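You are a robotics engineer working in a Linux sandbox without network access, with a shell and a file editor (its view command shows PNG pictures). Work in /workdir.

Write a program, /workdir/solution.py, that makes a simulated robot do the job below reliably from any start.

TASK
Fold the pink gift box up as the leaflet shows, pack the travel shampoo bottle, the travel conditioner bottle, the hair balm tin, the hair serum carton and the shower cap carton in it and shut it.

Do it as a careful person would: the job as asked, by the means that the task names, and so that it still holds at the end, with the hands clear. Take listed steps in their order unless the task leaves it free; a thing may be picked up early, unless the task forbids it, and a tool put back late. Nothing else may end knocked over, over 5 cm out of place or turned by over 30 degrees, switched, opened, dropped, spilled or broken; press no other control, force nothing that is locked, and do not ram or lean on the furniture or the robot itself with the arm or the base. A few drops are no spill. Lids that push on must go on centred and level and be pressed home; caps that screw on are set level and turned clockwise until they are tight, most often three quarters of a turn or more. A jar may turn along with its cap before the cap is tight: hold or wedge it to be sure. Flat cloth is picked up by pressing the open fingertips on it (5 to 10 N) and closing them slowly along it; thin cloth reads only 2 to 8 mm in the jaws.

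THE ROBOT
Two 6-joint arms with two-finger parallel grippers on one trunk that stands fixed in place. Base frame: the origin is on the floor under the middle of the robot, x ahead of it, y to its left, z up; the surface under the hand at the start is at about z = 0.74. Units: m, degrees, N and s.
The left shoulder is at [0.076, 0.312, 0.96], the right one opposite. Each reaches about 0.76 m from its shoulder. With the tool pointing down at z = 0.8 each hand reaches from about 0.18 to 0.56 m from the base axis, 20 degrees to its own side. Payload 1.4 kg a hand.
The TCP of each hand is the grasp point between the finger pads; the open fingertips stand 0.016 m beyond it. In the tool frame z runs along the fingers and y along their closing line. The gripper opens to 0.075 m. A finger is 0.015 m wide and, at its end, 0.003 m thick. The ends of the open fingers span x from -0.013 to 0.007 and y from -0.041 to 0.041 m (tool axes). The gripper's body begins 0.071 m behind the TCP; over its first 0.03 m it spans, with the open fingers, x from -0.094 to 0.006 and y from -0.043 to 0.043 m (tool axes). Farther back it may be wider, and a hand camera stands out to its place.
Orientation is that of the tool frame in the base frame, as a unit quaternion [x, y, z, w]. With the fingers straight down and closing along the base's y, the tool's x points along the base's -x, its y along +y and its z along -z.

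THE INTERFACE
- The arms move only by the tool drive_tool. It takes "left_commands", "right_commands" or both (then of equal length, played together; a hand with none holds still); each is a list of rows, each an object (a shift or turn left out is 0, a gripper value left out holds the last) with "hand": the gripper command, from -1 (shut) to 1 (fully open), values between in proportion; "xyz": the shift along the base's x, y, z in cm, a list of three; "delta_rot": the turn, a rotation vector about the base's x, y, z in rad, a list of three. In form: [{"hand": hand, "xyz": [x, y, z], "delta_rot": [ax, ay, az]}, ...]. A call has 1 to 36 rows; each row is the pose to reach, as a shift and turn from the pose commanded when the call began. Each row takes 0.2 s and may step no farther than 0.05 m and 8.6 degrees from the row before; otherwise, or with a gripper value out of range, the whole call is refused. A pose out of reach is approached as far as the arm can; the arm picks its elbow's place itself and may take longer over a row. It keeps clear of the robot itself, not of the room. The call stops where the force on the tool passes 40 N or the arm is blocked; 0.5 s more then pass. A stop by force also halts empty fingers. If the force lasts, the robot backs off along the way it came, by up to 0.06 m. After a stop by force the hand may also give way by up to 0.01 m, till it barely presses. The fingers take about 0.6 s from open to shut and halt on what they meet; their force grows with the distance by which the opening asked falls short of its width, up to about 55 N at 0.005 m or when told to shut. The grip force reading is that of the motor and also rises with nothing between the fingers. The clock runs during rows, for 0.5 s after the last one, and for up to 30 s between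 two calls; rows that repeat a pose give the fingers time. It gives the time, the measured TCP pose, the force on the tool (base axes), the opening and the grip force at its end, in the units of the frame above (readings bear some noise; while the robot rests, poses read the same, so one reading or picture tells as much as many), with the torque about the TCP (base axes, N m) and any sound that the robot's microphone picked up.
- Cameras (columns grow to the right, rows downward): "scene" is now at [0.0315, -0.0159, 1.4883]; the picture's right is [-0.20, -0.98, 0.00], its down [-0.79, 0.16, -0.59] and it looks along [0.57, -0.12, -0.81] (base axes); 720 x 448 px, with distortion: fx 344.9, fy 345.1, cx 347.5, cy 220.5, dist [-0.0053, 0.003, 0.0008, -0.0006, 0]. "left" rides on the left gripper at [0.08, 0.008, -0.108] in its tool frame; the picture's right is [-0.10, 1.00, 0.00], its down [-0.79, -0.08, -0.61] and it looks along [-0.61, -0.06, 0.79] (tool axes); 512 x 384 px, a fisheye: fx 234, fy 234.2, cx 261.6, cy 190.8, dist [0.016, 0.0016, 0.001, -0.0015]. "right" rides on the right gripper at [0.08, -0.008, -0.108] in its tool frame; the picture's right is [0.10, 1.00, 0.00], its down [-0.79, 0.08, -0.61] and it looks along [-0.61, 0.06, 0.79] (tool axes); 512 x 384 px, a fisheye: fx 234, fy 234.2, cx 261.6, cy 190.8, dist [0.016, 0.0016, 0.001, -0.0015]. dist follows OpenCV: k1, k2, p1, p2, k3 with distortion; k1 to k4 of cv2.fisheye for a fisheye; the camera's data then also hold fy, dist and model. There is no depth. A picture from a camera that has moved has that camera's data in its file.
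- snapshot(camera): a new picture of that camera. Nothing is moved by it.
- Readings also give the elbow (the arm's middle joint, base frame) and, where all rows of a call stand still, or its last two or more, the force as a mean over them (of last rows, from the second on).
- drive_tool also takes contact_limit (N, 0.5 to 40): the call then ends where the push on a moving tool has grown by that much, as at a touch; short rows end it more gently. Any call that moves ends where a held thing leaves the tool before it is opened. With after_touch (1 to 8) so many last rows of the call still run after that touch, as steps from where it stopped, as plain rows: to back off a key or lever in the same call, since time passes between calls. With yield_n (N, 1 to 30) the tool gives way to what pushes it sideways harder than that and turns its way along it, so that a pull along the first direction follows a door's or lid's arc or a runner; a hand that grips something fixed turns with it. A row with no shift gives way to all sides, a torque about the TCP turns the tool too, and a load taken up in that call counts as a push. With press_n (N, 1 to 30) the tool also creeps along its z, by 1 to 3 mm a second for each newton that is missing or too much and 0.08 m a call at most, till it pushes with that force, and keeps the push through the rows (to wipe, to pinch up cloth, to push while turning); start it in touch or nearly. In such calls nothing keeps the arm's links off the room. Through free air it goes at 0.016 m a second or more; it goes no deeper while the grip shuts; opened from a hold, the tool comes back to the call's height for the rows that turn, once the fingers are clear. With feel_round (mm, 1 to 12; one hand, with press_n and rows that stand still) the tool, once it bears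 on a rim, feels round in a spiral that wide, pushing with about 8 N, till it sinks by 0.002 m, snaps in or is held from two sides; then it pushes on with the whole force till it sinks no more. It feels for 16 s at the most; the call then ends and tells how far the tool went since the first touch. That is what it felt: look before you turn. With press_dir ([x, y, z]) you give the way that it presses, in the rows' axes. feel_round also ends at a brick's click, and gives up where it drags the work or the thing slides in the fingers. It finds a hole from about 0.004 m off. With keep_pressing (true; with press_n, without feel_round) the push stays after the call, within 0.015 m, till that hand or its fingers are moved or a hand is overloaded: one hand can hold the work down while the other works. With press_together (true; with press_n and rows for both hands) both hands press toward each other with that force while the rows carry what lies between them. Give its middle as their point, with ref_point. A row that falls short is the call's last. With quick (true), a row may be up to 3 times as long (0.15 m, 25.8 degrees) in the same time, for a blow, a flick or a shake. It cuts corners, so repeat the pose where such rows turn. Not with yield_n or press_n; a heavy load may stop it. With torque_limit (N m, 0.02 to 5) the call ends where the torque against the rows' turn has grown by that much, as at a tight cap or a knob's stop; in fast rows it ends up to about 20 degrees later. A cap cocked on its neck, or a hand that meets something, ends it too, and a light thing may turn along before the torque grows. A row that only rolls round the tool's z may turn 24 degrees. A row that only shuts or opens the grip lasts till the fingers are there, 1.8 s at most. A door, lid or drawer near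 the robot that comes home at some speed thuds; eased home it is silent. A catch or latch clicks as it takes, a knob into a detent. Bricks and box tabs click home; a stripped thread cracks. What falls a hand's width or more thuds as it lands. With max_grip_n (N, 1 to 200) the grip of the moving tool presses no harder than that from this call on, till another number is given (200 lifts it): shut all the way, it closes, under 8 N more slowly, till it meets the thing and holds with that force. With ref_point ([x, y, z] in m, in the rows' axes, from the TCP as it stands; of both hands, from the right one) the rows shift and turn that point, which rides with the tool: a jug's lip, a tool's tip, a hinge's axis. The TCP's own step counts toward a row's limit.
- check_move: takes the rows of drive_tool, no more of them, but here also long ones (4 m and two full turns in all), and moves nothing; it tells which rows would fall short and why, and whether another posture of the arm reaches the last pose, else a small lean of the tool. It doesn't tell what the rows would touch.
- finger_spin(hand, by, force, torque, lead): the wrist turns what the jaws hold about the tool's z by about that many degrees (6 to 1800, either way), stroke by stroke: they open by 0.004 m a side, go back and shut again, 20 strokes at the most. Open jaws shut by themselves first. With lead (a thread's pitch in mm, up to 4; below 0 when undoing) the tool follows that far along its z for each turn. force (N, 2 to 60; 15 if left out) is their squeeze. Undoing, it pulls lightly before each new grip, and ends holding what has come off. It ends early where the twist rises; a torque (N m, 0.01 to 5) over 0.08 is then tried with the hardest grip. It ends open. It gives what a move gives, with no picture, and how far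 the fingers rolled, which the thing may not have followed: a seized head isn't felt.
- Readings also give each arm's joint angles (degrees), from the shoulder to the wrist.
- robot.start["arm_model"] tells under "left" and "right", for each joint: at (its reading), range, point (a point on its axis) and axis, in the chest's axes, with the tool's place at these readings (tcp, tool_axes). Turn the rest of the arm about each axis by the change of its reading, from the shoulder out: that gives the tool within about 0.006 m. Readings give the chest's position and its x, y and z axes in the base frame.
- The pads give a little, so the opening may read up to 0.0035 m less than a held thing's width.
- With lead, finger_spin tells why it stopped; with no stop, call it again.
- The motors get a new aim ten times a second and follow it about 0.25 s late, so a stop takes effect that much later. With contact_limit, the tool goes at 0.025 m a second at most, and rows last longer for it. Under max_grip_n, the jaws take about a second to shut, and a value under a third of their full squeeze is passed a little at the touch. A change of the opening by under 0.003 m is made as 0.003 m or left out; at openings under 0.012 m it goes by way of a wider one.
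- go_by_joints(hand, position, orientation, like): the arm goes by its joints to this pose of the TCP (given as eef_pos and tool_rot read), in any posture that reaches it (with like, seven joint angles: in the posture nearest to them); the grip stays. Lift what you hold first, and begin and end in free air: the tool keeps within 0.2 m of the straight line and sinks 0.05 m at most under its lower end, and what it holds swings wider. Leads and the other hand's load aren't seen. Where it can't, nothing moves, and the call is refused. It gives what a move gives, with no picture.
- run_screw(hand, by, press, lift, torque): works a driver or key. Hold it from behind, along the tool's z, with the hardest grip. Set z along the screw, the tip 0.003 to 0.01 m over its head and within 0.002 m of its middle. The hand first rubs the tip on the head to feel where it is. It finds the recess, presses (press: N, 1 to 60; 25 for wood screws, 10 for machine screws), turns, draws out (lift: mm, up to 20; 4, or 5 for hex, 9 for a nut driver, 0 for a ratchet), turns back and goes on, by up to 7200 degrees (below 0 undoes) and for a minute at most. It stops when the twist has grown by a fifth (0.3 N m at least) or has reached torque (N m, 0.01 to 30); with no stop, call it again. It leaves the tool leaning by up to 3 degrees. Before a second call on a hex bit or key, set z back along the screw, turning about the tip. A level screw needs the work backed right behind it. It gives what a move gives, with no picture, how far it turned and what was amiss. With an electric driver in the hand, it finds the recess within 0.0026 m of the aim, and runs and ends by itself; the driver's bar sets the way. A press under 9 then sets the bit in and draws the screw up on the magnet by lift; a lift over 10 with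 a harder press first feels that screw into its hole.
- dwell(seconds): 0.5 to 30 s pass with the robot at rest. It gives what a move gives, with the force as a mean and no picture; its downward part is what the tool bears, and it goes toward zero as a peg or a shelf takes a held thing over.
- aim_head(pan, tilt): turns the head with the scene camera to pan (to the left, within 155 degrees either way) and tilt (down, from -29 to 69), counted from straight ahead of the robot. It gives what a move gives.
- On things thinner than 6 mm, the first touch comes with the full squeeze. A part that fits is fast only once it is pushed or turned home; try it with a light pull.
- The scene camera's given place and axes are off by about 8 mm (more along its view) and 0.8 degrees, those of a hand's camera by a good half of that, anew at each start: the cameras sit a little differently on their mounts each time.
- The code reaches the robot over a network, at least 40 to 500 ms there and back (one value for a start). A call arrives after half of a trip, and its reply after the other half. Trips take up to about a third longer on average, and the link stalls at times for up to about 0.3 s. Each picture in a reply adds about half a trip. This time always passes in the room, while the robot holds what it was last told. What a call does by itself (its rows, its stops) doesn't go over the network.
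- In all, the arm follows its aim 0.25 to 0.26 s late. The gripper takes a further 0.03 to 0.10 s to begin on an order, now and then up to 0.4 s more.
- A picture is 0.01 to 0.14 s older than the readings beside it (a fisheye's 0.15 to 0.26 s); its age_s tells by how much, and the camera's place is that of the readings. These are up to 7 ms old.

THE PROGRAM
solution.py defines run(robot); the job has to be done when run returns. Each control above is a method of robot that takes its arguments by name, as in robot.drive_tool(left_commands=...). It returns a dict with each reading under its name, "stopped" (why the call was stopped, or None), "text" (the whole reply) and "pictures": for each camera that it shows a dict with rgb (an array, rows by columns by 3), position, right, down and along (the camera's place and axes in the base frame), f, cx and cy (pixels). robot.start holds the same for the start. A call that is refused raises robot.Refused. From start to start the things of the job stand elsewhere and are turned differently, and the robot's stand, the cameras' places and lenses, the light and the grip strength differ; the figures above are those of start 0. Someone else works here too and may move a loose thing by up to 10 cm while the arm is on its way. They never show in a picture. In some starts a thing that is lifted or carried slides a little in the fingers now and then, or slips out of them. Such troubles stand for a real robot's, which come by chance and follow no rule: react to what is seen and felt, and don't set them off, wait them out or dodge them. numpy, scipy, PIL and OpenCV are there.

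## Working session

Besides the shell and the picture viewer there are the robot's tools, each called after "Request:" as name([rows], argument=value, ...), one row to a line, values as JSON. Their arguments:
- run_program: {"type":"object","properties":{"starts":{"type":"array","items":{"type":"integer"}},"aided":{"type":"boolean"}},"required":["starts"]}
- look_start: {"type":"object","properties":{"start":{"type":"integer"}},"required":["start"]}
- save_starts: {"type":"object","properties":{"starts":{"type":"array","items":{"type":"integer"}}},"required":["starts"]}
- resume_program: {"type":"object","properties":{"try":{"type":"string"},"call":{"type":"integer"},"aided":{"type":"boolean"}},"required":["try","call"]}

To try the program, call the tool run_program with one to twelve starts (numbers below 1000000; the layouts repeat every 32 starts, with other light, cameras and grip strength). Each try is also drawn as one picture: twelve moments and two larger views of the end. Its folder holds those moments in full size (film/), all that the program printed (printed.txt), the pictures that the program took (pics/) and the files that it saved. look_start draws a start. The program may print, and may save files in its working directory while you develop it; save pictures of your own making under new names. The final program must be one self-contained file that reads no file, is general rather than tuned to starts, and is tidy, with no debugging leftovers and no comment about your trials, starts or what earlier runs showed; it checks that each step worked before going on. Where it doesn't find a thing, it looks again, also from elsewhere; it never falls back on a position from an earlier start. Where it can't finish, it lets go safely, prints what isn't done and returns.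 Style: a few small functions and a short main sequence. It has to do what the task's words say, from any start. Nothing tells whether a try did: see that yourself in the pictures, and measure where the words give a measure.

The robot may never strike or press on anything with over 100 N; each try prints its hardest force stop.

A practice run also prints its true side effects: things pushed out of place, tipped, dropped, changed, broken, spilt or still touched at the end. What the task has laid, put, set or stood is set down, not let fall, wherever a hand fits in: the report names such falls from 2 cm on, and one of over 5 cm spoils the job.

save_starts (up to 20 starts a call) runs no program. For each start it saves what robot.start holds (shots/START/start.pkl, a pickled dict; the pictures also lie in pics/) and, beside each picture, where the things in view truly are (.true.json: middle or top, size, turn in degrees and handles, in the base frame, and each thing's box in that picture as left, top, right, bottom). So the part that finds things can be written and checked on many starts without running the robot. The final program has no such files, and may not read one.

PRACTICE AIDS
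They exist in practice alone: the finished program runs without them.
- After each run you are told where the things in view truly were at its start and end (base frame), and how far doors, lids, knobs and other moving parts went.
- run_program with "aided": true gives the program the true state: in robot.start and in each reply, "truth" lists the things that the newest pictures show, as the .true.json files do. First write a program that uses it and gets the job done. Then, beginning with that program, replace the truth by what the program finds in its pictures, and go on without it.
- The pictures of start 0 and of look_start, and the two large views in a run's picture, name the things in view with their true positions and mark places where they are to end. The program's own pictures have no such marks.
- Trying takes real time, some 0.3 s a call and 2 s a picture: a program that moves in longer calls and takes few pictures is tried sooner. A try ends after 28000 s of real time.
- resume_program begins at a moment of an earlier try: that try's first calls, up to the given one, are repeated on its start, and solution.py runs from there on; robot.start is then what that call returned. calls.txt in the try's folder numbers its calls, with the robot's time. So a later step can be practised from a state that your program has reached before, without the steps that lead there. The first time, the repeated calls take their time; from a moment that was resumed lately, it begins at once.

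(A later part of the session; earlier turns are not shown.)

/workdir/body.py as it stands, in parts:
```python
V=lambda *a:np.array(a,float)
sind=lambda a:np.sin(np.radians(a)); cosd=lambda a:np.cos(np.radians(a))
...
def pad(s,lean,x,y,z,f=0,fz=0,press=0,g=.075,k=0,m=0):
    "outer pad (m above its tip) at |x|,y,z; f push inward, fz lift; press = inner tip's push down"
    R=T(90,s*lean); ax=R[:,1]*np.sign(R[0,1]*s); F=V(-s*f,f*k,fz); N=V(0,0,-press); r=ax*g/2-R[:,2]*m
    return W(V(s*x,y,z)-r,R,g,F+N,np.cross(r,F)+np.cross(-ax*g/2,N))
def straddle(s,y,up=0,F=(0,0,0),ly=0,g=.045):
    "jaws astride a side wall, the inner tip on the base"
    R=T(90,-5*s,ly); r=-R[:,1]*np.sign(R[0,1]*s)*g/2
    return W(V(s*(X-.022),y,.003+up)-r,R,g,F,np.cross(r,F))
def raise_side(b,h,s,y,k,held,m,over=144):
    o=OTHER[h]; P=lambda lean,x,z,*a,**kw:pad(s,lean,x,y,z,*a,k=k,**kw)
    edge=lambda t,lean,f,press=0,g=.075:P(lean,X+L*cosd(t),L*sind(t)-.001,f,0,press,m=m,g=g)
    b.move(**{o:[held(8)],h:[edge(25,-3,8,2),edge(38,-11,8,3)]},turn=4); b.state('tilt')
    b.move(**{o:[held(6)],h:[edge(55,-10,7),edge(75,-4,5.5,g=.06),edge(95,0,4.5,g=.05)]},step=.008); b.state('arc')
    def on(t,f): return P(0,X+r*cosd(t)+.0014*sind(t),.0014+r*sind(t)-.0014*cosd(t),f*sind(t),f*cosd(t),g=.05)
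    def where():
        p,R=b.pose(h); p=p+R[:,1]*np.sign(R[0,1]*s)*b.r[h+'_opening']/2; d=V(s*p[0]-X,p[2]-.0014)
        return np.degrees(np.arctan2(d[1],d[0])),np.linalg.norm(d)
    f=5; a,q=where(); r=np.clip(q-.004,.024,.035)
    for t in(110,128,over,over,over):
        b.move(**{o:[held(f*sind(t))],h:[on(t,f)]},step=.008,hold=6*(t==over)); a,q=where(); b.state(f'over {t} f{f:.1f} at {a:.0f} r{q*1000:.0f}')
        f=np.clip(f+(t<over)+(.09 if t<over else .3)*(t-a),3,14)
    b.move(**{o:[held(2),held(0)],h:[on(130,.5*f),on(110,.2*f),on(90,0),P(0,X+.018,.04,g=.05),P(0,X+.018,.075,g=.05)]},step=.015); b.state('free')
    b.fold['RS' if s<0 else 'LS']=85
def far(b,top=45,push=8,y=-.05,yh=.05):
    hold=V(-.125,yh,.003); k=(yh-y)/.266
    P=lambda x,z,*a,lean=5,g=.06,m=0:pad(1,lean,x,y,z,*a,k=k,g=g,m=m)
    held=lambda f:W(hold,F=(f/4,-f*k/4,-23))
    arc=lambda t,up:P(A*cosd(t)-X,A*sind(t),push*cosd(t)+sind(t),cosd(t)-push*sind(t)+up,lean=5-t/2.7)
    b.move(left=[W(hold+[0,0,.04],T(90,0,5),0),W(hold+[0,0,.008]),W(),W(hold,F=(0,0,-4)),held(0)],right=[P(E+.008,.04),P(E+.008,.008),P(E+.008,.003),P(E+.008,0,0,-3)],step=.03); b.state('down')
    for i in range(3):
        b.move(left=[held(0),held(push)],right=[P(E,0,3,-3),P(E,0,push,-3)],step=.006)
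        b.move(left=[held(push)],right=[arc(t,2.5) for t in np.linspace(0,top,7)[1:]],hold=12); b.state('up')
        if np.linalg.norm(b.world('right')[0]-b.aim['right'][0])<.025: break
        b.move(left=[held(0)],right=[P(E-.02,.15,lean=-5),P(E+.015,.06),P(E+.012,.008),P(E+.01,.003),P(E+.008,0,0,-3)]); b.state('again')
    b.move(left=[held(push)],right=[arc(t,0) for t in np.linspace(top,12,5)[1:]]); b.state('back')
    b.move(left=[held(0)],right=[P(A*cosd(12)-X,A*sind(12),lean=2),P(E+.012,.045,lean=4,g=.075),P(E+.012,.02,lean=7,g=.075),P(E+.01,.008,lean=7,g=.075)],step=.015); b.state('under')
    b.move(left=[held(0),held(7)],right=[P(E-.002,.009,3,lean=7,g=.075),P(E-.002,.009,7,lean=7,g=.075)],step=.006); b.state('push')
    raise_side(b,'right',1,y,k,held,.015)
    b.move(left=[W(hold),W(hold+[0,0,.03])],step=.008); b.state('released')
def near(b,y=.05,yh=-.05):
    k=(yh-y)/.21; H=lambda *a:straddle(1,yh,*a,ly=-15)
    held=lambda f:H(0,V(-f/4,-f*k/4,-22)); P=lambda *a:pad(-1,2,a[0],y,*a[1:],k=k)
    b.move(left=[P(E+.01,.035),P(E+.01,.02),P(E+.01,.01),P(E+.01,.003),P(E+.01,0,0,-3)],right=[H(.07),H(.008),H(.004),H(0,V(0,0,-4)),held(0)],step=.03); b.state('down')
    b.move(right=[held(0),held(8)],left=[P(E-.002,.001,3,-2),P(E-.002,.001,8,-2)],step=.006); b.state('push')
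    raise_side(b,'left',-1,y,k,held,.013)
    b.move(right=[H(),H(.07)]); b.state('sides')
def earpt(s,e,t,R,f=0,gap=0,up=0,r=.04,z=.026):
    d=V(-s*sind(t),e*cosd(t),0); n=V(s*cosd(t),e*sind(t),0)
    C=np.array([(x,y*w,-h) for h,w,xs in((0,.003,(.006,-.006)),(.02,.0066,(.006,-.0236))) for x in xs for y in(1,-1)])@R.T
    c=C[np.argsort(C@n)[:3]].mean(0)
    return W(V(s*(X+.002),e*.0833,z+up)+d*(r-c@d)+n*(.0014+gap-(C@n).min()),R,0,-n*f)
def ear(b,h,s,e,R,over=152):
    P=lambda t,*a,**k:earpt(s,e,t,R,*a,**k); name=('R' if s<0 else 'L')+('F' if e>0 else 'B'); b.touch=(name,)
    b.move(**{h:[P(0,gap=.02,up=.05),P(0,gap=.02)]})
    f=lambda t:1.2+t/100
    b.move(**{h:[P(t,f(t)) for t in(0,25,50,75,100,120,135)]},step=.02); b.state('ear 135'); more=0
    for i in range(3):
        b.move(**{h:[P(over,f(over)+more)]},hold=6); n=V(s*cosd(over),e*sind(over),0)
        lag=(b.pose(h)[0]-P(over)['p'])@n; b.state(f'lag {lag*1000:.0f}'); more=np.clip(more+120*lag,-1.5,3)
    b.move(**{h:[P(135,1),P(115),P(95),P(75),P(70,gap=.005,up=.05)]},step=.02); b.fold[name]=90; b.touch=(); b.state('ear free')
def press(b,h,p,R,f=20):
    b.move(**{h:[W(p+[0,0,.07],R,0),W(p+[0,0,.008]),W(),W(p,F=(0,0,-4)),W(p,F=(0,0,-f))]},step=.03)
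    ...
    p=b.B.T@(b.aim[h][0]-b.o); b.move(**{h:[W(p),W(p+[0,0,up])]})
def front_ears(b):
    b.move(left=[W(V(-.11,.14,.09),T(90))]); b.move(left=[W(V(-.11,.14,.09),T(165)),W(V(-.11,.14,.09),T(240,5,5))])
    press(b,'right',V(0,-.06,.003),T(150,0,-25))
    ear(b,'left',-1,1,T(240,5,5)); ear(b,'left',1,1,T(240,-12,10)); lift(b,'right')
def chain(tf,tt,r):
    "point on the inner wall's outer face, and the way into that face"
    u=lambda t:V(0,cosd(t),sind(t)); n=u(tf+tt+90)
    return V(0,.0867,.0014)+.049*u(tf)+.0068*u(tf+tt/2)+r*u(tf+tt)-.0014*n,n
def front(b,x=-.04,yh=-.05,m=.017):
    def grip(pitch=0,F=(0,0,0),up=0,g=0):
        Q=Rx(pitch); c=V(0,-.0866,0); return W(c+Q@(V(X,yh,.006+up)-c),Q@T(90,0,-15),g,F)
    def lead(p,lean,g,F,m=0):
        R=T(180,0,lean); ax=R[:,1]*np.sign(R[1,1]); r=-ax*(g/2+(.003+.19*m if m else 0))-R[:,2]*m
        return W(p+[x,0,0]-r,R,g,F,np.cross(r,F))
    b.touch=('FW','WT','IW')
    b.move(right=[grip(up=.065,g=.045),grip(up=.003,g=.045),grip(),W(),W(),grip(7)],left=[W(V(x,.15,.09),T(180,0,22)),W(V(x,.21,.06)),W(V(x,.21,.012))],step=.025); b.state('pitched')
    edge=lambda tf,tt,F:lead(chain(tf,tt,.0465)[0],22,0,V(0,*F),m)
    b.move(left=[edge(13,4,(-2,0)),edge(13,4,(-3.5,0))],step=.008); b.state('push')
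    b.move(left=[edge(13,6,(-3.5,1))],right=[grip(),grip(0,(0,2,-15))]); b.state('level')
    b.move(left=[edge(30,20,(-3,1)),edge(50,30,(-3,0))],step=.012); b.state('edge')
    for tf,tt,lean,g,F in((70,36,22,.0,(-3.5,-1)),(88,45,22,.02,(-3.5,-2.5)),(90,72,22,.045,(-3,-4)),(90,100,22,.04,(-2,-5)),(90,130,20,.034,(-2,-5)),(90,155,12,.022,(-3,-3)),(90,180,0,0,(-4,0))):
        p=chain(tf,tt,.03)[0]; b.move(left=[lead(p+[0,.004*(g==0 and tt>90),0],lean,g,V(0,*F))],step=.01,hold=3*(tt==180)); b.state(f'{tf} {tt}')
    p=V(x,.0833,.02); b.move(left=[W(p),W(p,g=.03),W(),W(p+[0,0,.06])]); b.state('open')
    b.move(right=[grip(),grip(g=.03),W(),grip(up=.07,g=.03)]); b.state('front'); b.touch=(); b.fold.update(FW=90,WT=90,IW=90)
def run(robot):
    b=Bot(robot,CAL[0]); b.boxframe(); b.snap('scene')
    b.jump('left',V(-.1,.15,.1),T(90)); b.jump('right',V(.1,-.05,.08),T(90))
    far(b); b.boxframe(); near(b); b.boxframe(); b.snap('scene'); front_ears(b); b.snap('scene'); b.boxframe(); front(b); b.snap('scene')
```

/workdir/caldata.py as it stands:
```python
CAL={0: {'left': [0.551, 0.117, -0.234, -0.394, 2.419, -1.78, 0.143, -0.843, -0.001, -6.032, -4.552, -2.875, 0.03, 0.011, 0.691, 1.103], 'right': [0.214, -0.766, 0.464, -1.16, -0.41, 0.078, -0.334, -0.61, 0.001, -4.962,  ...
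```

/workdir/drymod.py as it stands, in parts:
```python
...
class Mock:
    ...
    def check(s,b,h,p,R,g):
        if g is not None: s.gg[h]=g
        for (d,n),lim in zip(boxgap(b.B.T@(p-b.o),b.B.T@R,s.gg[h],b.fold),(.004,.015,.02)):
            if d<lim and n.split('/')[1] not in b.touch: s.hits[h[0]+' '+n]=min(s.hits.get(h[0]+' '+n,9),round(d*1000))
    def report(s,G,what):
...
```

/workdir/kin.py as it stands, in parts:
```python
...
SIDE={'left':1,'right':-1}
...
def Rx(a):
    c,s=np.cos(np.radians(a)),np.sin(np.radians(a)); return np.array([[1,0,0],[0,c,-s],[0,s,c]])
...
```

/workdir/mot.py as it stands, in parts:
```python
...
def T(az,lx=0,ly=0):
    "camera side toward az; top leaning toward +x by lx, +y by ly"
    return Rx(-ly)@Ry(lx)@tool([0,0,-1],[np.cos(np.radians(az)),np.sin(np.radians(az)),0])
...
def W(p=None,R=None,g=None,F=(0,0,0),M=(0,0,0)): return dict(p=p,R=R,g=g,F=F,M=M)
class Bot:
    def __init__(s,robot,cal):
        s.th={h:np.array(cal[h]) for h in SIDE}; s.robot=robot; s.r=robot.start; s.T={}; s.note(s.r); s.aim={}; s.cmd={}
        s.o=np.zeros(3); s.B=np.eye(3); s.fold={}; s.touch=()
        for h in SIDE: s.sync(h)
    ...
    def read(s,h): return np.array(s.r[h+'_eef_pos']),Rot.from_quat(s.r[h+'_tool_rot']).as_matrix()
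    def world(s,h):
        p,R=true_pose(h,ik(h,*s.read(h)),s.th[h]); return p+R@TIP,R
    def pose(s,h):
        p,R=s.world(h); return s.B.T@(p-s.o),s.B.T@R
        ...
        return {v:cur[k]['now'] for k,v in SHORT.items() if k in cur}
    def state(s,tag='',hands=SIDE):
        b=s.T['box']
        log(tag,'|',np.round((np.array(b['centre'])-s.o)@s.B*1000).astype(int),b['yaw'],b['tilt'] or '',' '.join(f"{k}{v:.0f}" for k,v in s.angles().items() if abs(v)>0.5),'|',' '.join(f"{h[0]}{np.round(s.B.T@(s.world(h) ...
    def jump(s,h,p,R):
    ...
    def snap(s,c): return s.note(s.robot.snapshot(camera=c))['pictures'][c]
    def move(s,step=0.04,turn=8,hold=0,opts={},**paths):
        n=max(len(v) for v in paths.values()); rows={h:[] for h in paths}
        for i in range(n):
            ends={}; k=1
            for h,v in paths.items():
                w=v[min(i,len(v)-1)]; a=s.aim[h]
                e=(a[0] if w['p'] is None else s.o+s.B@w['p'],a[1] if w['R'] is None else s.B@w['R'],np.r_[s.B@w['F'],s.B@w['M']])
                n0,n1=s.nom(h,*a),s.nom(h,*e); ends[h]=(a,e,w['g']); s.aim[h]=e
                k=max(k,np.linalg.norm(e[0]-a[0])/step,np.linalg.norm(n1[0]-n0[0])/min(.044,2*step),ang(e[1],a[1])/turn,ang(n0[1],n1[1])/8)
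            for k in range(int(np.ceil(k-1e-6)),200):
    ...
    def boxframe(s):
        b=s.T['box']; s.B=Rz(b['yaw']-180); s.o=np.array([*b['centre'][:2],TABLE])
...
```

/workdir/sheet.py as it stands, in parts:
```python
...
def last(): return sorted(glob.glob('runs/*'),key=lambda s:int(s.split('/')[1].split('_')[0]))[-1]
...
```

```bash
cd /workdir && ./show -p scene -w 600 -n 2 -c "(200,80,520,320)"; cat runs/043*/printed.txt
```

```text
down | [0 0 2] 176.0 RF1 | l[ 0 3 -3] a1 F[ 0 2 -20] o0 r[-2 -1 0] a1 F[-1 1 -4] o60 
up | [-24 1 65] 176.0 42 RS42 LS6 RF1 FW2 BW11 | l[ 1 4 -2] a1 F[ 2 -1 -22] o0 r[-4 4 -1] a1 F[-6 2 -2] o60 
back | [0 0 4] 175.0 2 RS2 LS1 RF1 | l[ 1 3 -3] a1 F[ 3 0 -22] o0 r[-70 11 -4] a15 F[3 2 0] o60 
under | [0 0 4] 175.0 2 RS2 LS1 RF1 | l[ 0 4 -3] a1 F[ 0 0 -21] o0 r[2 1 4] a1 F[-1 0 0] o75 
push | [0 0 6] 175.0 3 RS3 LS1 RF1 | l[ 1 3 -3] a2 F[ 2 1 -22] o0 r[-5 2 1] a1 F[-8 2 0] o75 
tilt | [-1 0 1] 175.0 LS1 RF1 | l[ 1 3 -3] a1 F[ 1 -1 -21] o0 r[-19 8 1] a4 F[-6 2 -6] o74 
arc | [-1 0 3] 175.0 1 RS1 LS1 RF1 | l[ 1 4 -3] a1 F[ 2 -1 -22] o0 r[-37 5 -5] a7 F[1 1 0] o50 
over 110 f5.0 at 160 r59 | [-1 0 3] 175.0 1 RS1 LS1 RF1 | l[ 1 4 -3] a1 F[ 1 1 -23] o0 r[-45 2 -9] a9 F[ 0 0 -1] o50 
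over 128 f3.0 at 159 r50 | [-1 0 3] 175.0 1 RS1 LS1 RF1 | l[ 0 4 -3] a1 F[ 1 1 -22] o0 r[-26 0 -8] a6 F[-1 0 1] o50 
over 144 f3.0 at 168 r51 | [-1 0 3] 175.0 1 RS1 LS1 RF1 | l[ 0 4 -3] a1 F[ 1 1 -22] o0 r[-22 -3 -9] a5 F[-1 -1 0] o50 
over 144 f3.0 at 168 r51 | [-1 0 3] 175.0 1 RS1 LS1 RF1 | l[ 0 4 -3] a1 F[ 1 0 -21] o0 r[-22 -3 -9] a5 F[1 0 0] o50 
over 144 f3.0 at 168 r51 | [-1 0 3] 175.0 1 RS1 LS1 RF1 | l[ 0 4 -3] a1 F[ 1 1 -22] o0 r[-22 -3 -9] a5 F[0 0 0] o50 
free | [-1 0 3] 175.0 1 RS1 RF1 | l[ 0 4 -3] a1 F[ 1 0 -22] o0 r[-2 1 -2] a0 F[1 0 0] o50 
released | [-1 0 2] 175.0 RS8 RF1 | l[ 0 2 -3] a1 F[ 1 -1 1] o0 r[-2 1 -2] a0 F[0 0 0] o50 
down | [0 0 1] 175.0 RS8 RF1 | l[1 0 0] a0 F[ 1 -1 -3] o75 r[-3 -4 -2] a2 F[ 1 -1 -22] o44 
push | [0 0 1] 175.0 RS8 RF1 | l[ 3 -5 0] a2 F[ 9 -5 -2] o75 r[-7 -2 -3] a2 F[ -1 2 -23] o44 
tilt | [0 0 1] 175.0 RS30 RF1 | l[ 1 -5 0] a1 F[ 9 -4 -3] o75 r[-7 -2 -3] a2 F[ 0 1 -22] o44 
arc | [6 2 1] 173.0 RS67 RF1 | l[-14 -1 4] a3 F[ 4 0 -4] o50 r[-4 -3 -3] a1 F[ 0 2 -23] o44 
over 110 f5.0 at 105 r39 | [6 2 1] 173.0 RS93 RF1 | l[ 0 -5 5] a2 F[ 6 -3 -2] o50 r[-2 -3 -2] a1 F[ -1 1 -22] o44 
over 128 f6.5 at 134 r41 | [6 2 1] 173.0 RS124 RF1 | l[ 8 -8 1] a3 F[ 5 -5 -3] o50 r[-4 -3 -3] a1 F[ -1 1 -24] o44 
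over 144 f6.9 at 144 r42 | [6 2 1] 173.0 RS136 RF-2 RB-2 | l[ 6 -8 4] a2 F[ 4 -2 -5] o50 r[-3 -3 -2] a1 F[ 0 1 -23] o44 
over 144 f7.0 at 144 r42 | [6 2 1] 173.0 RS136 RF-4 RB-4 | l[ 6 -8 3] a2 F[ 2 1 -6] o50 r[-2 -2 -2] a1 F[ -1 1 -22] o44 
over 144 f6.9 at 145 r42 | [6 2 1] 173.0 RS136 RF-4 RB-4 | l[ 7 -8 3] a3 F[ 2 -1 -6] o50 r[-2 -2 -2] a1 F[ 0 0 -22] o44 
free | [6 2 1] 173.0 RS79 RF-1 RB-1 | l[-2 1 -4] a1 F[ 2 -1 0] o50 r[ 0 -3 -2] a1 F[ 1 0 -23] o44 
sides | [6 2 2] 173.0 RS79 RF-1 RB-1 | l[-2 0 -4] a1 F[ 0 -1 0] o50 r[-1 -1 0] a0 F[-1 0 0] o45 
ear 135 | [0 0 3] 173.0 1 RS108 RF17 RB-1 LB1 FW-4 WT2 IW2 BW1 | l[-33 27 4] a9 F[ 3 -7 -3] o0 r[-1 -6 -1] a2 F[ 0 1 -21] o0 
lag -16 | [0 0 2] 173.0 RS102 RF16 RB-1 LB1 FW-2 WT1 IW1 BW1 | l[-32 27 3] a9 F[ 1 -5 -5] o0 r[-1 -6 -1] a2 F[ 2 1 -22] o0 
lag -14 | [0 0 2] 173.0 1 RS103 RF16 RB-1 LB1 FW-2 WT1 IW1 BW1 | l[-31 27 2] a9 F[ 3 -4 -5] o0 r[-1 -6 -1] a2 F[ 0 1 -22] o0 
lag -14 | [0 0 2] 173.0 1 RS103 RF16 RB-1 LB1 FW-2 WT1 IW1 BW1 | l[-31 27 2] a9 F[ 1 -4 -5] o0 r[-1 -6 -1] a2 F[ 1 2 -21] o0 
ear free | [6 2 1] 171.0 RS79 RF6 RB-1 LB1 WT1 IW1 | l[-2 -1 -1] a1 F[1 0 0] o0 r[ 1 -4 -1] a1 F[ 1 1 -22] o0 
ear 135 | [6 2 1] 171.0 RS79 RB-1 LB1 WT1 IW1 | l[ 15 -11 15] a4 F[ 1 -1 -1] o0 r[ 1 -4 -1] a1 F[ 1 -1 -21] o0 
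lag -21 | [6 2 1] 171.0 RS79 RB-1 LB1 WT1 | l[20 -8 15] a5 F[ 1 -1 0] o0 r[ 1 -4 -1] a1 F[ 1 1 -21] o0 
lag -10 | [6 2 1] 171.0 RS79 RB-1 LB1 WT1 IW1 | l[ 9 -3 7] a2 F[ 0 0 -1] o0 r[ 1 -4 -1] a1 F[ 0 1 -21] o0 
lag -10 | [6 2 1] 171.0 RS79 RB-1 LB1 WT1 IW1 | l[ 9 -3 7] a2 F[0 0 0] o0 r[ 1 -4 -1] a1 F[ 1 0 -21] o0 
ear free | [6 2 1] 171.0 RS79 RB-1 LB1 WT1 IW1 | l[-1 -1 -4] a1 F[0 0 1] o0 r[ 1 -4 -1] a1 F[ 1 2 -21] o0 
pitched | [0 0 1] 171.0 RF6 LB1 WT1 IW1 | l[2 0 0] a0 F[ 0 -1 0] o0 r[1 1 1] a0 F[0 0 0] o0 
push | [0 0 1] 171.0 RS79 RF6 LB1 WT1 IW1 | l[ 1 -15 6] a3 F[ 1 -1 1] o0 r[1 1 1] a0 F[-1 1 -1] o0 
level | [0 0 1] 171.0 RS79 RF6 LB1 WT1 IW1 | l[ 0 -16 6] a3 F[1 0 0] o0 r[-2 -3 -3] a1 F[ -1 1 -15] o0 
edge | [0 0 1] 171.0 RS79 RF6 LB1 WT1 IW1 | l[ -1 -13 2] a3 F[ 1 -1 1] o0 r[-2 -3 -4] a1 F[ 0 1 -14] o0 
70 36 | [0 0 1] 171.0 RS79 RF6 LB1 WT1 IW1 | l[ 1 -16 3] a3 F[ 0 -1 1] o0 r[-2 -3 -4] a1 F[ -1 2 -15] o0 
88 45 | [0 0 1] 171.0 RS79 RF6 LB1 WT1 IW1 | l[ -3 -11 -2] a2 F[0 0 1] o20 r[-2 -3 -4] a1 F[ 0 1 -14] o0 
90 72 | [0 0 1] 171.0 RS79 RF6 LB1 WT1 IW1 | l[-2 -6 -7] a0 F[ 0 0 -1] o45 r[-2 -3 -4] a1 F[ 0 2 -15] o0 
90 100 | [0 0 1] 171.0 RS79 RF6 LB1 WT1 IW1 | l[ -4 3 -14] a2 F[ 3 -1 0] o40 r[-2 -3 -4] a1 F[ -1 2 -15] o0 
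90 130 | [0 0 1] 171.0 RS79 RF6 LB1 WT1 IW1 | l[ -4 2 -14] a1 F[-2 1 1] o34 r[-2 -3 -4] a1 F[ 1 1 -14] o0 
90 155 | [0 0 1] 171.0 RS79 RF6 LB1 WT1 IW1 | l[ 0 -12 -2] a2 F[ 2 -1 -1] o22 r[-2 -3 -4] a1 F[ 0 2 -14] o0 
90 180 | [0 0 1] 171.0 RS79 RF6 LB1 WT1 IW1 | l[ 4 -25 7] a5 F[ 1 0 -1] o0 r[-2 -3 -4] a1 F[ 1 2 -14] o0 
open | [0 0 1] 171.0 RS79 RF6 LB1 WT1 IW1 | l[-1 0 -3] a0 F[ 0 -1 0] o30 r[-2 -3 -4] a1 F[ 0 2 -14] o0 
front | [0 1 1] 171.0 RS79 RF6 LB1 WT1 IW1 | l[-1 -1 -3] a0 F[0 0 1] o30 r[-3 3 0] a0 F[0 0 0] o30 

5 pics
```

```bash
cd /workdir && cp body.py b_front.py && sed -n 30,46p runs/043_start0/calls.txt | tr '\n' ';' && python3 - <<'E'
s=open('body.py').read()
a=s.index("def run(robot)")
s=s[:a]+'''def run(robot):
    b=Bot(robot,CAL[0]); b.snap('scene'); b.boxframe()
    b.move(left=[W(V(-.11,.14,.09),T(90))]); b.move(left=[W(V(-.11,.14,.09),T(165)),W(V(-.11,.14,.09),T(240,5,5))])
    press(b,'right',V(0,-.06,.003),T(150,0,-25)); R=T(240,5,5)
    P=lambda t,*a,**k:earpt(-1,1,t,R,*a,r=.045,z=.02,**k)
    b.move(left=[P(0,gap=.025,up=.05),P(0,gap=.025)]); b.snap('scene'); b.snap('left')
    for t,f in((0,0),(0,1),(15,1),(30,1.5),(45,2),(60,2),(75,2.5),(90,2.5),(105,3),(120,3),(135,3)):
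        b.move(left=[P(t,f)]); b.state(f'{t} {f} {np.round(b.pose("left")[0]*1000)}',['left'])
        if t in(30,90): b.snap('left'); b.snap('scene')
    b.snap('scene')
'''
open('body.py','w').write(s)
E
./mk
```

```text
30 55.7 s drive_tool;31 56.7 s drive_tool;32 58.9 s drive_tool;33 60.9 s drive_tool;34 62.9 s drive_tool;35 65.2 s drive_tool;36 66.8 s drive_tool;37 66.9 s snapshot;38 68.2 s drive_tool;39 72.8 s drive_tool;40 76.5 s drive_tool;41 77.9 s drive_tool;42 80.4 s drive_tool;43 82.4 s drive_tool;44 84.4 s drive_tool;45 86.4 s drive_tool;46 88.4 s drive_tool;
```

View /workdir/tmp/a.png

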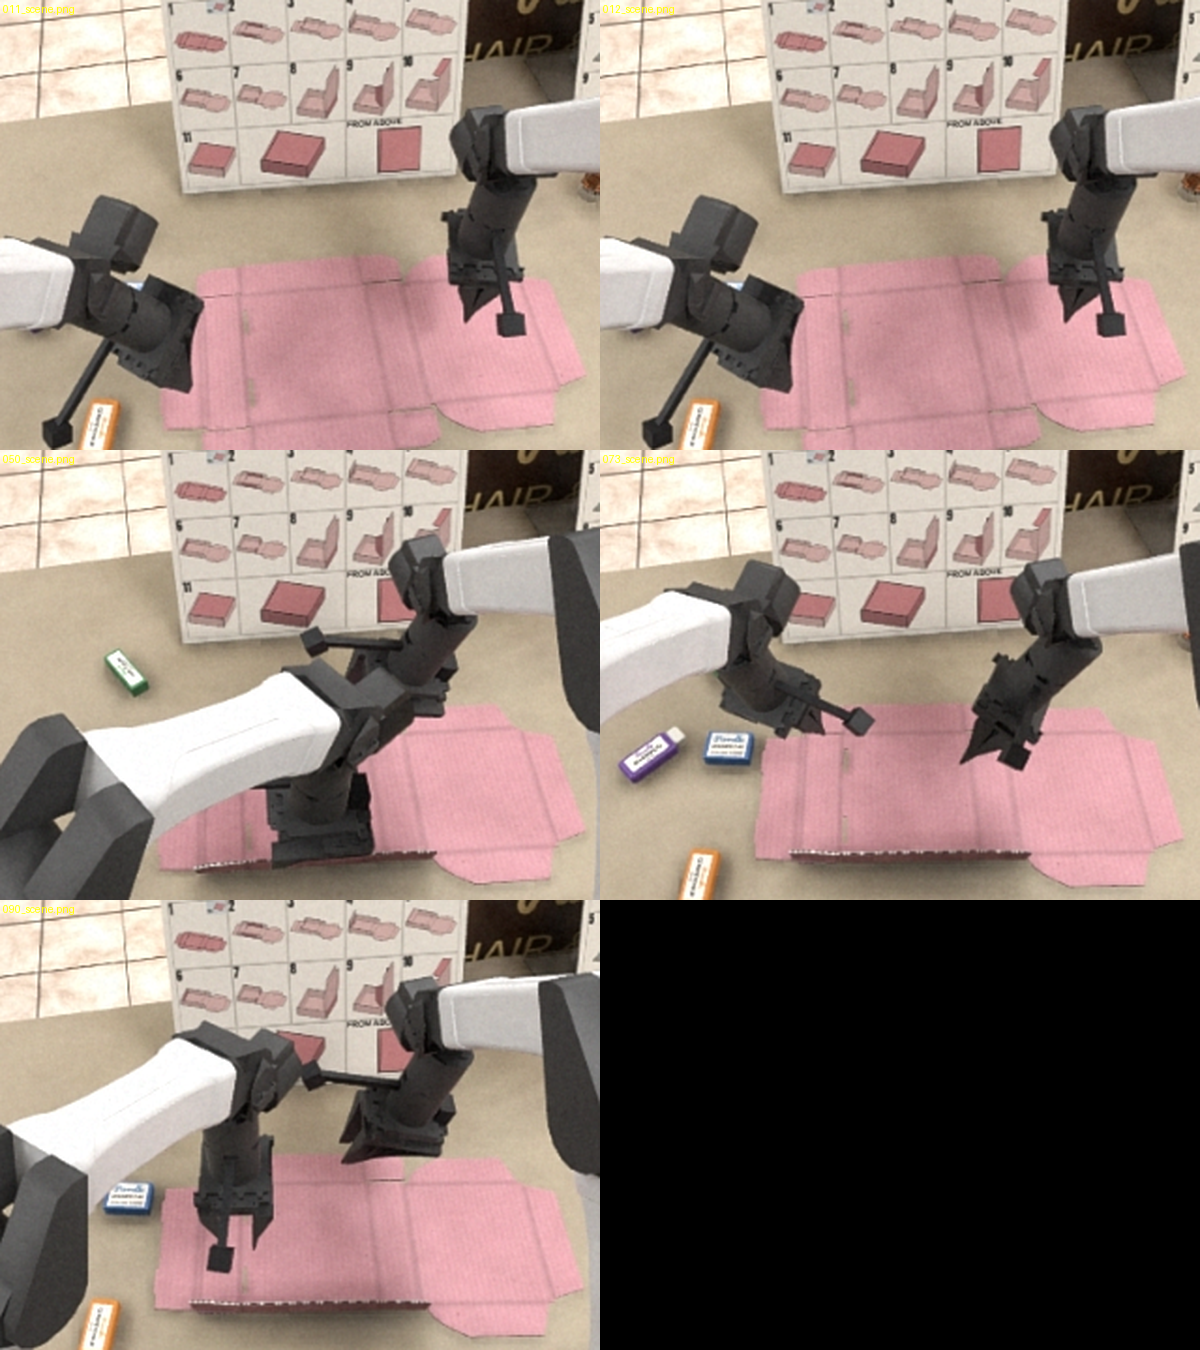

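Request:
resume_program(try="043_start0", call=37, aided=true)

```text
start 0: the program ran to its end; ended at 88 s after 23 calls; force stops 0; side effects: care box is still touched; care box right front ear is still touched; picture: runs/044_start0/film.png
truly, at the start (base frame, m): pink gift box middle [0.461, -0.174, 0.741], turned 164.0 degrees; travel shampoo bottle middle [0.52, 0.21, 0.75], turned -56.0 degrees; pink gift box inside top [0.461, -0.176, 0.743], turned 164.0 degrees; travel conditioner bottle middle [0.324, 0.156, 0.75], turned 165.0 degrees; hair balm tin middle [0.475, 0.343, 0.75], turned 72.0 degrees; hair serum carton middle [0.641, 0.108, 0.75], turned 29.0 degrees; shower cap carton middle [0.51, 0.11, 0.749], turned -103.0 degrees; pink gift box right side middle [0.35, -0.141, 0.741], turned to 0.0 degrees (shut 90.0, open 0.0); pink gift box right front ear middle [0.381, -0.034, 0.741], turned to -0.0 degrees (shut 90.0, open 0.0); pink gift box right back ear middle [0.319, -0.248, 0.741], turned to 0.0 degrees (shut 90.0, open 0.0); pink gift box front wall middle [0.492, -0.067, 0.741], turned to -0.0 degrees (shut 90.0, open 0.0); pink gift box wall top middle [0.5, -0.04, 0.741], turned to -0.0 degrees (shut 90.0, open 0.0); pink gift box inner wall middle [0.508, -0.014, 0.741], turned to 0.0 degrees (shut 90.0, open 0.0); pink gift box back wall middle [0.43, -0.281, 0.741], turned to -0.0 degrees (shut 90.0, open 0.0); pink gift box right lid wing middle [0.298, -0.356, 0.741], turned to 0.0 degrees (shut 90.0, open 0.0); pink gift box left side middle [0.573, -0.207, 0.741], turned to 0.0 degrees (shut 90.0, open 0.0)
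truly, at the end (base frame, m): pink gift box middle [0.398, -0.114, 0.741], turned 173.0 degrees; travel shampoo bottle middle [0.52, 0.21, 0.75], turned -56.0 degrees; pink gift box inside top [0.398, -0.116, 0.743], turned 173.0 degrees; travel conditioner bottle middle [0.324, 0.156, 0.75], turned 165.0 degrees; hair serum carton middle [0.641, 0.108, 0.75], turned 29.0 degrees; shower cap carton middle [0.51, 0.11, 0.749], turned -103.0 degrees; pink gift box right front ear middle [0.325, -0.045, 0.77], turned to 141.8 degrees (shut 90.0, open 0.0); pink gift box back wall middle [0.385, -0.225, 0.742], turned to 0.2 degrees (shut 90.0, open 0.0); pink gift box right side middle [0.301, -0.103, 0.765], turned to 74.2 degrees (shut 90.0, open 0.0); pink gift box front wall middle [0.411, -0.004, 0.741], turned to -0.0 degrees (shut 90.0, open 0.0); pink gift box right back ear middle [0.287, -0.212, 0.765], turned to -1.1 degrees (shut 90.0, open 0.0); pink gift box wall top middle [0.415, 0.024, 0.742], turned to 1.4 degrees (shut 90.0, open 0.0); pink gift box left back ear middle [0.5, -0.238, 0.742], turned to 0.7 degrees (shut 90.0, open 0.0); pink gift box inner wall middle [0.418, 0.051, 0.742], turned to 0.3 degrees (shut 90.0, open 0.0); pink gift box left side middle [0.513, -0.128, 0.742], turned to 0.5 degrees (shut 90.0, open 0.0); pink gift box lid middle [0.372, -0.33, 0.742], turned to -0.2 degrees (shut 90.0, open 0.0)
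truly, parts that move: pink gift box right side turns from 90 (shut) to 0 (open) degrees: 0 at the start, -0.2 to 136.5 on the way, 74.2 at the end; pink gift box right front ear turns from 90 (shut) to 0 (open) degrees: -0 at the start, -4.1 to 141.8 on the way, 141.8 at the end; pink gift box right back ear turns from 90 (shut) to 0 (open) degrees: 0 at the start, -4.1 to 0.4 on the way, -1.1 at the end; pink gift box front wall turns from 90 (shut) to 0 (open) degrees: -0 at the start, -3 to 1.5 on the way, -0 at the end; pink gift box wall top turns from 90 (shut) to 0 (open) degrees: -0 at the start, -0.1 to 2.1 on the way, 1.4 at the end; pink gift box inner wall turns from 90 (shut) to 0 (open) degrees: 0 at the start, 0 to 0.3 on the way, 0.3 at the end; pink gift box back wall turns from 90 (shut) to 0 (open) degrees: -0 at the start, -0.1 to 10.9 on the way, 0.2 at the end; pink gift box right lid wing turns from 90 (shut) to 0 (open) degrees: 0 at the start, 0 to 0.3 on the way, 0.3 at the end
```

```bash
cd /workdir && ./show -p left -w 420 -n 3 -s "1:"; cat runs/044*/printed.txt
```

```text
0 0 [-114. 113. 26.] | [0 0 1] 173.0 RS79 RF6 RB-1 | l[0 1 6] a1 F[ 2 0 -1] o0 
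0 1 [-110. 113. 26.] | [0 0 1] 173.0 RS81 RF8 RB-1 | l[4 0 6] a0 F[ 1 0 -1] o0 
15 1 [-93. 120. 26.] | [0 0 1] 173.0 RS90 RF16 RB-1 | l[ 5 -4 6] a0 F[1 0 0] o0 
30 1.5 [-78. 114. 26.] | [0 0 1] 173.0 RS93 RF32 RB-1 | l[ 5 -4 6] a1 F[ 3 -2 -1] o0 
45 2 [-76. 115. 26.] | [0 0 2] 173.0 RS94 RF32 RB-1 | l[-8 -7 6] a2 F[3 0 1] o0 
60 2 [-74. 114. 27.] | [0 0 2] 173.0 RS96 RF33 RB-1 FW-2 WT1 BW1 | l[-18 -1 7] a4 F[ 6 -3 -2] o0 
75 2.5 [-75. 112. 27.] | [0 0 2] 173.0 1 RS97 RF33 RB-1 LB1 FW-3 WT2 BW1 | l[-25 8 7] a6 F[ 6 -6 -2] o0 
90 2.5 [-76. 111. 28.] | [0 0 2] 173.0 1 RS97 RF34 RB-1 LB1 FW-3 WT2 BW1 | l[-28 20 8] a8 F[ 7 -8 -3] o0 
105 3 [-66. 85. 29.] | [0 0 1] 173.0 RS92 RF95 RB-1 LB1 WT1 | l[-17 6 9] a4 F[2 0 0] o0 
120 3 [-58. 59. 28.] | [0 0 1] 173.0 RS75 RF127 RB-1 LB1 WT1 | l[-5 -9 8] a2 F[ 2 -1 -1] o0 
135 3 [-64. 49. 27.] | [0 0 1] 173.0 RS74 RF142 RB-1 LB1 WT1 | l[-9 -7 7] a2 F[1 0 0] o0 

2 pics
```

```bash
cd /workdir
python3 - <<'E'
s=open('mot.py').read()
s=s.replace("if abs(v)>0.5","if abs(v)>2.5 and abs(v-s.last.get(k,0))>1.4 and not s.last.update({k:v})").replace("s.fold={};","s.fold={}; s.last={}; s.moved=SIDE;")
s=s.replace("def state(s,tag='',hands=SIDE):\n","def state(s,tag='',hands=None):\n        hands=hands or s.moved\n").replace("rows={h:[] for h in paths}","rows={h:[] for h in paths}; s.moved=list(paths)")
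s=s.replace("if abs(v)>2.5 and abs(v-s.last.get(k,0))>1.4","if abs(v-s.last.get(k,0))>1.9")
open('mot.py','w').write(s)
s=open('b_front.py').read()
a=s.index("def straddle"); b=s.index("def raise_side")
s=s[:a]+'''GRIP={1:(-.055,90,-15),-1:(-.06,270,-20)}
def grip(s,F=(0,0,0),up=0,g=0,pitch=0):
    "jaws on a side wall near its back end"
    y,az,ly=GRIP[s]; Q=Rx(pitch); c=V(0,-.0866,0); return W(c+Q@(V(s*X,y,.004+up)-c),Q@T(az,0,ly),g,F)
def take(b,s):
    b.touch=('LS','RS','LB','RB','base')
    b.move(right=[grip(s,up=.07,g=.045),grip(s,up=.008,g=.045),grip(s,up=.002,g=.045),grip(s,(0,0,-3),g=.045),grip(s,(0,0,-3)),W(F=(0,0,-3)),W(F=(0,0,-3)),grip(s,(0,0,-18))],step=.03); b.state('taken'); b.touch=()
def leave(b,s): b.move(right=[grip(s),grip(s,g=.04),W(),grip(s,up=.075,g=.04)]); b.state('left')
def lost(b,h,tol=.025): return np.linalg.norm(b.world(h)[0]-b.aim[h][0])>tol
'''+s[b:]
a=s.index("def far"); b=s.index("def earpt")
s=s[:a]+'''def far(b,top=45,push=8,y=-.05,yh=.05):
    hold=V(-.125,yh,.003); k=(yh-y)/.266
    P=lambda x,z,*a,lean=5,g=.06,m=0:pad(1,lean,x,y,z,*a,k=k,g=g,m=m)
    held=lambda f:W(hold,F=(f/2,-f*k/2,-23))
    arc=lambda t,up:P(A*cosd(t)-X,A*sind(t),push*cosd(t)+sind(t),cosd(t)-push*sind(t)+up,lean=5-t/2.7)
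    b.move(left=[W(hold+[0,0,.04],T(90,0,5),0),W(hold+[0,0,.008]),W(),W(hold,F=(0,0,-4)),held(0)],right=[P(E+.008,.04),P(E+.008,.008),P(E+.008,.003),P(E+.008,0,0,-3)],step=.03); b.state('down')
    for i in range(4):
        b.move(left=[held(0),held(push)],right=[P(E,0,3,-3),P(E,0,push,-3)],step=.006)
        b.move(left=[held(push*.7)],right=[arc(t,2.5) for t in np.linspace(0,top,7)[1:]],hold=5); b.state('up')
        if not lost(b,'right'):
            b.move(left=[held(push)],right=[arc(t,0) for t in np.linspace(top,12,5)[1:]]); b.state('back')
            if not lost(b,'right'): break
        p=b.pose('right')[0]
        b.move(left=[held(0)],right=[P(p[0]+.06,p[2]+.02,lean=-5),P(E+.015,.06),P(E+.012,.008),P(E+.01,.003),P(E+.008,0,0,-3)]); b.state('again')
    b.move(left=[held(0)],right=[P(A*cosd(12)-X,A*sind(12),lean=2),P(E+.012,.045,lean=4,g=.075),P(E+.012,.02,lean=7,g=.075),P(E+.01,.006,lean=7,g=.075)],step=.015); b.state('under')
    b.move(left=[held(0),held(7)],right=[P(E-.002,.008,3,lean=7,g=.075),P(E-.002,.008,7,lean=7,g=.075)],step=.006); b.state('push')
    raise_side(b,'right',1,y,k,held,.015)
    b.move(left=[W(hold),W(hold+[0,0,.03])],step=.008); b.state('released')
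def near(b,y=.04,k=-.3):
    held=lambda f:grip(1,(-f/2,-f*k/2,-20)); P=lambda *a:pad(-1,2,a[0],y,*a[1:],k=k)
    take(b,1); b.move(left=[P(E+.01,.035),P(E+.01,.02),P(E+.01,.01),P(E+.01,.003),P(E+.01,0,0,-3)],step=.03); b.state('down')
    b.move(right=[held(0),held(8)],left=[P(E-.002,.001,3,-2),P(E-.002,.001,8,-2)],step=.006); b.state('push')
    raise_side(b,'left',-1,y,k,held,.013)
'''+s[b:]
s=s.replace("r=.04,z=.026","r=.04,z=.024").replace("f=lambda t:1.2+t/100","f=lambda t:.8+t/120")
s=s.replace("b.state('arc')\n","b.state('arc')\n    if lost(b,h,.03): raise RuntimeError('slipped')\n").replace("over=144","over=149")
a=s.index("def press"); b=s.index("def chain")
s=s[:a]+'''def front_ears(b):
    b.move(left=[W(V(-.06,.14,.09),T(90)),W(V(-.02,.14,.09),T(190,-12,12))])
    ear(b,'left',1,1,T(190,-12,12)); leave(b,1); b.move(right=[W(V(0,-.07,.1),T(180,0,-20))]); take(b,-1)
    ear(b,'left',-1,1,T(170,5,15))
'''+s[b:]
a=s.index("    def grip(pitch"); b=s.index("    def lead")
s=s[:a]+s[b:]
s=s.replace("def front(b,x=-.04,yh=-.05,m=.017)","def front(b,x=0,m=.017)")
s=s.replace("right=[grip(up=.065,g=.045),grip(up=.003,g=.045),grip(),W(),W(),grip(7)]","right=[grip(-1),grip(-1,pitch=7,up=.003)]").replace("right=[grip(),grip(0,(0,2,-15))]","right=[grip(-1),grip(-1,(0,2,-18))]")
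s=s.replace("    b.move(right=[grip(),grip(g=.03),W(),grip(up=.07,g=.03)]); b.state('front');","    leave(b,-1);")
a=s.index("    far(b); b.boxframe()")
s=s[:a]+"    far(b); b.boxframe(); near(b); b.snap('scene'); front_ears(b); b.snap('scene'); front(b); b.snap('scene')\n"
open('body.py','w').write(s)
E
./mk && ./dry .393 -.115 -4
```

```text
RuntimeError('slipped') [250, 247, 201, 174]
time 44 calls 19
```

```bash
cd /workdir && sed -i "s/def lost(b,h,tol=.025): return /def lost(b,h,tol=.025): return type(b.robot).__name__!='Mock' and /" body.py && ./mk && ./dry .393 -.115 -4; grep -n "" solution.py | sed -n '205,212p;222,228p' | cut -c1-80
```

```text
20 line [206] {'r blade/LS': 2}
21 line [207, 172] {'r blade/LS': 2}
21 drive line [207, 172] gap 13 finger/cam joint 20 platform 88
22 line [207, 173] {'r blade/LS': 2}
22 drive line [207, 173] gap 13 finger/cam joint 19 platform 108
23 line [207, 181] {'r blade/LS': 2}
24 line [207, 181] {'r blade/LS': 2}
25 line [207, 181] {'r blade/LS': 2}
26 line [207, 181] {'r blade/LS': 2}
27 line [207, 181] {'r blade/LS': 2}
28 line [207, 183] {'r blade/LS': 2}
36 line [224, 167] {'r blade/LS': 2}
39 drive line [225, 215] gap 108 body/body joint 34 platform -11
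40 drive line [225, 217] gap 58 body/body joint 34 platform 6
45 line [235] {'r blade/RS': 1}
47 line [238] {'r blade/RS': 1}
57 line [243, 167] {'r blade/RS': 1}
time 109 calls 57
205:    take(b,1); b.move(left=[P(E+.01,.035),P(E+.01,.02),P(E+.01,.01),P(E+.01,
206:    b.move(right=[held(0),held(8)],left=[P(E-.002,.001,3,-2),P(E-.002,.001,8
207:    raise_side(b,'left',-1,y,k,held,.013)
208:def earpt(s,e,t,R,f=0,gap=0,up=0,r=.04,z=.024):
209:    d=V(-s*sind(t),e*cosd(t),0); n=V(s*cosd(t),e*sind(t),0)
210:    C=np.array([(x,y*w,-h) for h,w,xs in((0,.003,(.006,-.006)),(.02,.0066,(.
211:    c=C[np.argsort(C@n)[:3]].mean(0)
212:    return W(V(s*(X+.002),e*.0833,z+up)+d*(r-c@d)+n*(.0014+gap-(C@n).min()),
222:def front_ears(b):
223:    b.move(left=[W(V(-.06,.14,.09),T(90)),W(V(-.02,.14,.09),T(190,-12,12))])
224:    ear(b,'left',1,1,T(190,-12,12)); leave(b,1); b.move(right=[W(V(0,-.07,.1
225:    ear(b,'left',-1,1,T(170,5,15))
226:def chain(tf,tt,r):
227:    "point on the inner wall's outer face, and the way into that face"
228:    u=lambda t:V(0,cosd(t),sind(t)); n=u(tf+tt+90)
```

```bash
cd /workdir && sed -i "s/ear(b,'left',-1,1,T(170,5,15))/ear(b,'left',-1,1,T(235,8,18))/" body.py && sed -i "s/if d<lim and n.split('\/')\[1\] not in b.touch:/if d<lim and n.split('\/')[1] not in b.touch and not(s.gg[h]<.006 and d>.0004 and n[:5]=='blade' and n[6:] in('LS','RS','FW','IW','WT')):/" drymod.py && ./mk && ./dry .393 -.115 -4
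```

```text
21 drive line [207, 172] gap 13 finger/cam joint 20 platform 88
22 drive line [207, 173] gap 13 finger/cam joint 19 platform 108
time 110 calls 57
```

Request:
resume_program(try="018_start0", call=7, aided=true)

```text
start 0: the program ran to its end; ended at 33 s after 11 calls; force stops 0; side effects: care box right side is still touched; care box left side is still touched; picture: runs/045_start0/film.png
truly, at the start (base frame, m): pink gift box middle [0.461, -0.174, 0.741], turned 164.0 degrees; travel shampoo bottle middle [0.52, 0.21, 0.75], turned -56.0 degrees; pink gift box inside top [0.461, -0.176, 0.743], turned 164.0 degrees; travel conditioner bottle middle [0.324, 0.156, 0.75], turned 165.0 degrees; hair balm tin middle [0.475, 0.343, 0.75], turned 72.0 degrees; hair serum carton middle [0.641, 0.108, 0.75], turned 29.0 degrees; shower cap carton middle [0.51, 0.11, 0.749], turned -103.0 degrees; pink gift box right side middle [0.35, -0.141, 0.741], turned to 0.0 degrees (shut 90.0, open 0.0); pink gift box right front ear middle [0.381, -0.034, 0.741], turned to -0.0 degrees (shut 90.0, open 0.0); pink gift box right back ear middle [0.319, -0.248, 0.741], turned to 0.0 degrees (shut 90.0, open 0.0); pink gift box front wall middle [0.492, -0.067, 0.741], turned to -0.0 degrees (shut 90.0, open 0.0); pink gift box wall top middle [0.5, -0.04, 0.741], turned to -0.0 degrees (shut 90.0, open 0.0); pink gift box inner wall middle [0.508, -0.014, 0.741], turned to 0.0 degrees (shut 90.0, open 0.0); pink gift box back wall middle [0.43, -0.281, 0.741], turned to -0.0 degrees (shut 90.0, open 0.0); pink gift box right lid wing middle [0.298, -0.356, 0.741], turned to 0.0 degrees (shut 90.0, open 0.0); pink gift box left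 side middle [0.573, -0.207, 0.741], turned to 0.0 degrees (shut 90.0, open 0.0)
truly, at the end (base frame, m): pink gift box middle [0.39, -0.115, 0.757], turned 175.0 degrees; travel shampoo bottle middle [0.52, 0.21, 0.75], turned -56.0 degrees; pink gift box inside top [0.39, -0.117, 0.759], turned 175.0 degrees; travel conditioner bottle middle [0.324, 0.156, 0.75], turned 165.0 degrees; hair balm tin middle [0.475, 0.343, 0.75], turned 72.0 degrees; hair serum carton middle [0.641, 0.108, 0.75], turned 29.0 degrees; shower cap carton middle [0.51, 0.11, 0.749], turned -103.0 degrees; pink gift box left side middle [0.501, -0.125, 0.785], turned to 20.9 degrees (shut 90.0, open 0.0); pink gift box right side middle [0.276, -0.105, 0.741], turned to 9.7 degrees (shut 90.0, open 0.0); pink gift box right front ear middle [0.286, 0.007, 0.742], turned to 1.3 degrees (shut 90.0, open 0.0); pink gift box left back ear middle [0.491, -0.236, 0.785], turned to 0.0 degrees (shut 90.0, open 0.0); pink gift box back wall middle [0.38, -0.226, 0.758], turned to 2.7 degrees (shut 90.0, open 0.0); pink gift box front wall middle [0.4, -0.005, 0.758], turned to 1.2 degrees (shut 90.0, open 0.0); pink gift box wall top middle [0.402, 0.023, 0.758], turned to -0.1 degrees (shut 90.0, open 0.0); pink gift box left front ear middle [0.511, -0.013, 0.785], turned to 0.0 degrees (shut 90.0, open 0.0); pink gift box inner wall middle [0.404, 0.05, 0.759], turned to 0.1 degrees (shut 90.0, open 0.0)
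truly, parts that move: pink gift box right side turns from 90 (shut) to 0 (open) degrees: 0 at the start, -0.1 to 41.7 on the way, 9.7 at the end; pink gift box right front ear turns from 90 (shut) to 0 (open) degrees: -0 at the start, -0 to 1.3 on the way, 1.3 at the end; pink gift box right back ear turns from 90 (shut) to 0 (open) degrees: 0 at the start, 0 to 0.2 on the way, 0.2 at the end; pink gift box front wall turns from 90 (shut) to 0 (open) degrees: -0 at the start, -0 to 1.9 on the way, 1.2 at the end; pink gift box wall top turns from 90 (shut) to 0 (open) degrees: -0 at the start, -0.1 to -0 on the way, -0.1 at the end; pink gift box inner wall turns from 90 (shut) to 0 (open) degrees: 0 at the start, 0 to 0.2 on the way, 0.1 at the end; pink gift box back wall turns from 90 (shut) to 0 (open) degrees: -0 at the start, -0.1 to 11 on the way, 2.7 at the end; pink gift box right lid wing turns from 90 (shut) to 0 (open) degrees: 0 at the start, 0 to 0.3 on the way, 0.3 at the end
RuntimeError('slipped') [250, 247, 201, 174]
```

```bash
cd /workdir && ./show -p scene -w 420 -n 3 -c "(220,170,480,350)" -s "2:"; cat runs/045*/printed.txt
```

```text
down | [0 0 2] 176.0 | l[ 0 3 -3] a1 F[ 1 1 -22] o0 r[-1 -2 0] a0 F[-2 0 -3] o60 
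up | [-25 1 65] 176.0 43 RS42 LS6 BW11 | l[ 1 4 -2] a1 F[ 3 -1 -22] o0 r[-4 5 -1] a1 F[-6 2 -2] o60 
back | [-3 0 21] 175.0 12 RS12 LS2 BW2 | l[ 1 4 -3] a2 F[ 4 0 -22] o0 r[-8 2 3] a1 F[-4 3 -1] o60 
under | [-1 0 10] 175.0 5 RS5 | l[ 0 4 -3] a1 F[ 0 1 -20] o0 r[2 1 4] a0 F[-1 -1 0] o75 
push | [-1 0 10] 175.0 5 | l[ 1 4 -3] a2 F[ 5 -1 -22] o0 r[-7 2 0] a2 F[-7 2 0] o75 
tilt | [-1 0 1] 175.0 RS-0 LS28 BW-0 | l[ 2 4 -3] a2 F[ 5 -2 -21] o0 r[-4 3 2] a2 F[-8 3 -4] o75 
arc | [-3 0 17] 175.0 10 RS10 LS21 BW3 | l[ 0 4 -3] a2 F[ 4 -1 -21] o0 r[37 2 13] a8 F[-9 2 -2] o50 

RuntimeError('slipped') [250, 247, 201, 174]
```

```bash
cd /workdir && python3 - <<'E'
s=open('body.py').read()
a=s.index("    b.move(**{o:[held(8)],h:[edge(25"); b=s.index("    def on(t,f)")
s=s[:a]+'''    b.move(**{o:[held(8)],h:[edge(25,-3,8,2),edge(38,-12,9,3)]},turn=4); b.state('tilt'); more=0
    for t,lean,f in((52,-12,8.5),(66,-8,8),(80,-3,7),(95,0,6)):
        b.move(**{o:[held(f+more)],h:[edge(t,lean,f+more,g=.075-(t-52)/1800)]},step=.008)
        lag=s*(b.pose(h)[0]-b.B.T@(b.aim[h][0]-b.o))[0]*(type(b.robot).__name__!='Mock'); b.state(f'edge {t} f{f+more:.1f}'); more=np.clip(more+120*lag,-2,4)
    if lost(b,h,.03): raise RuntimeError('slipped')
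'''+s[b:]
s=s.replace("L*sind(t)-.001,f,0,press","L*sind(t)-.001-.003*(t>40),f,0,press").replace("f=5; a,q=where()","f=6+more; a,q=where()")
a=s.index("def run(robot)")
s=s.replace("    b.move(left=[W(hold+[0,0,.04],T(90,0,5),0)","    b.move(left=[W(hold+[0,0,.04],T(90,0,5),0)")
open('body.py','w').write(s)
E
./mk && ./dry .393 -.115 -4
```

```text
24 drive line [209, 172] gap 7 finger/cam joint 20 platform 88
25 drive line [209, 174] gap 1 finger/cam joint 20 platform 118
26 drive line [209, 174] gap 5 finger/cam joint 20 platform 120
27 drive line [209, 174] gap 12 finger/cam joint 20 platform 117
time 115 calls 63
```

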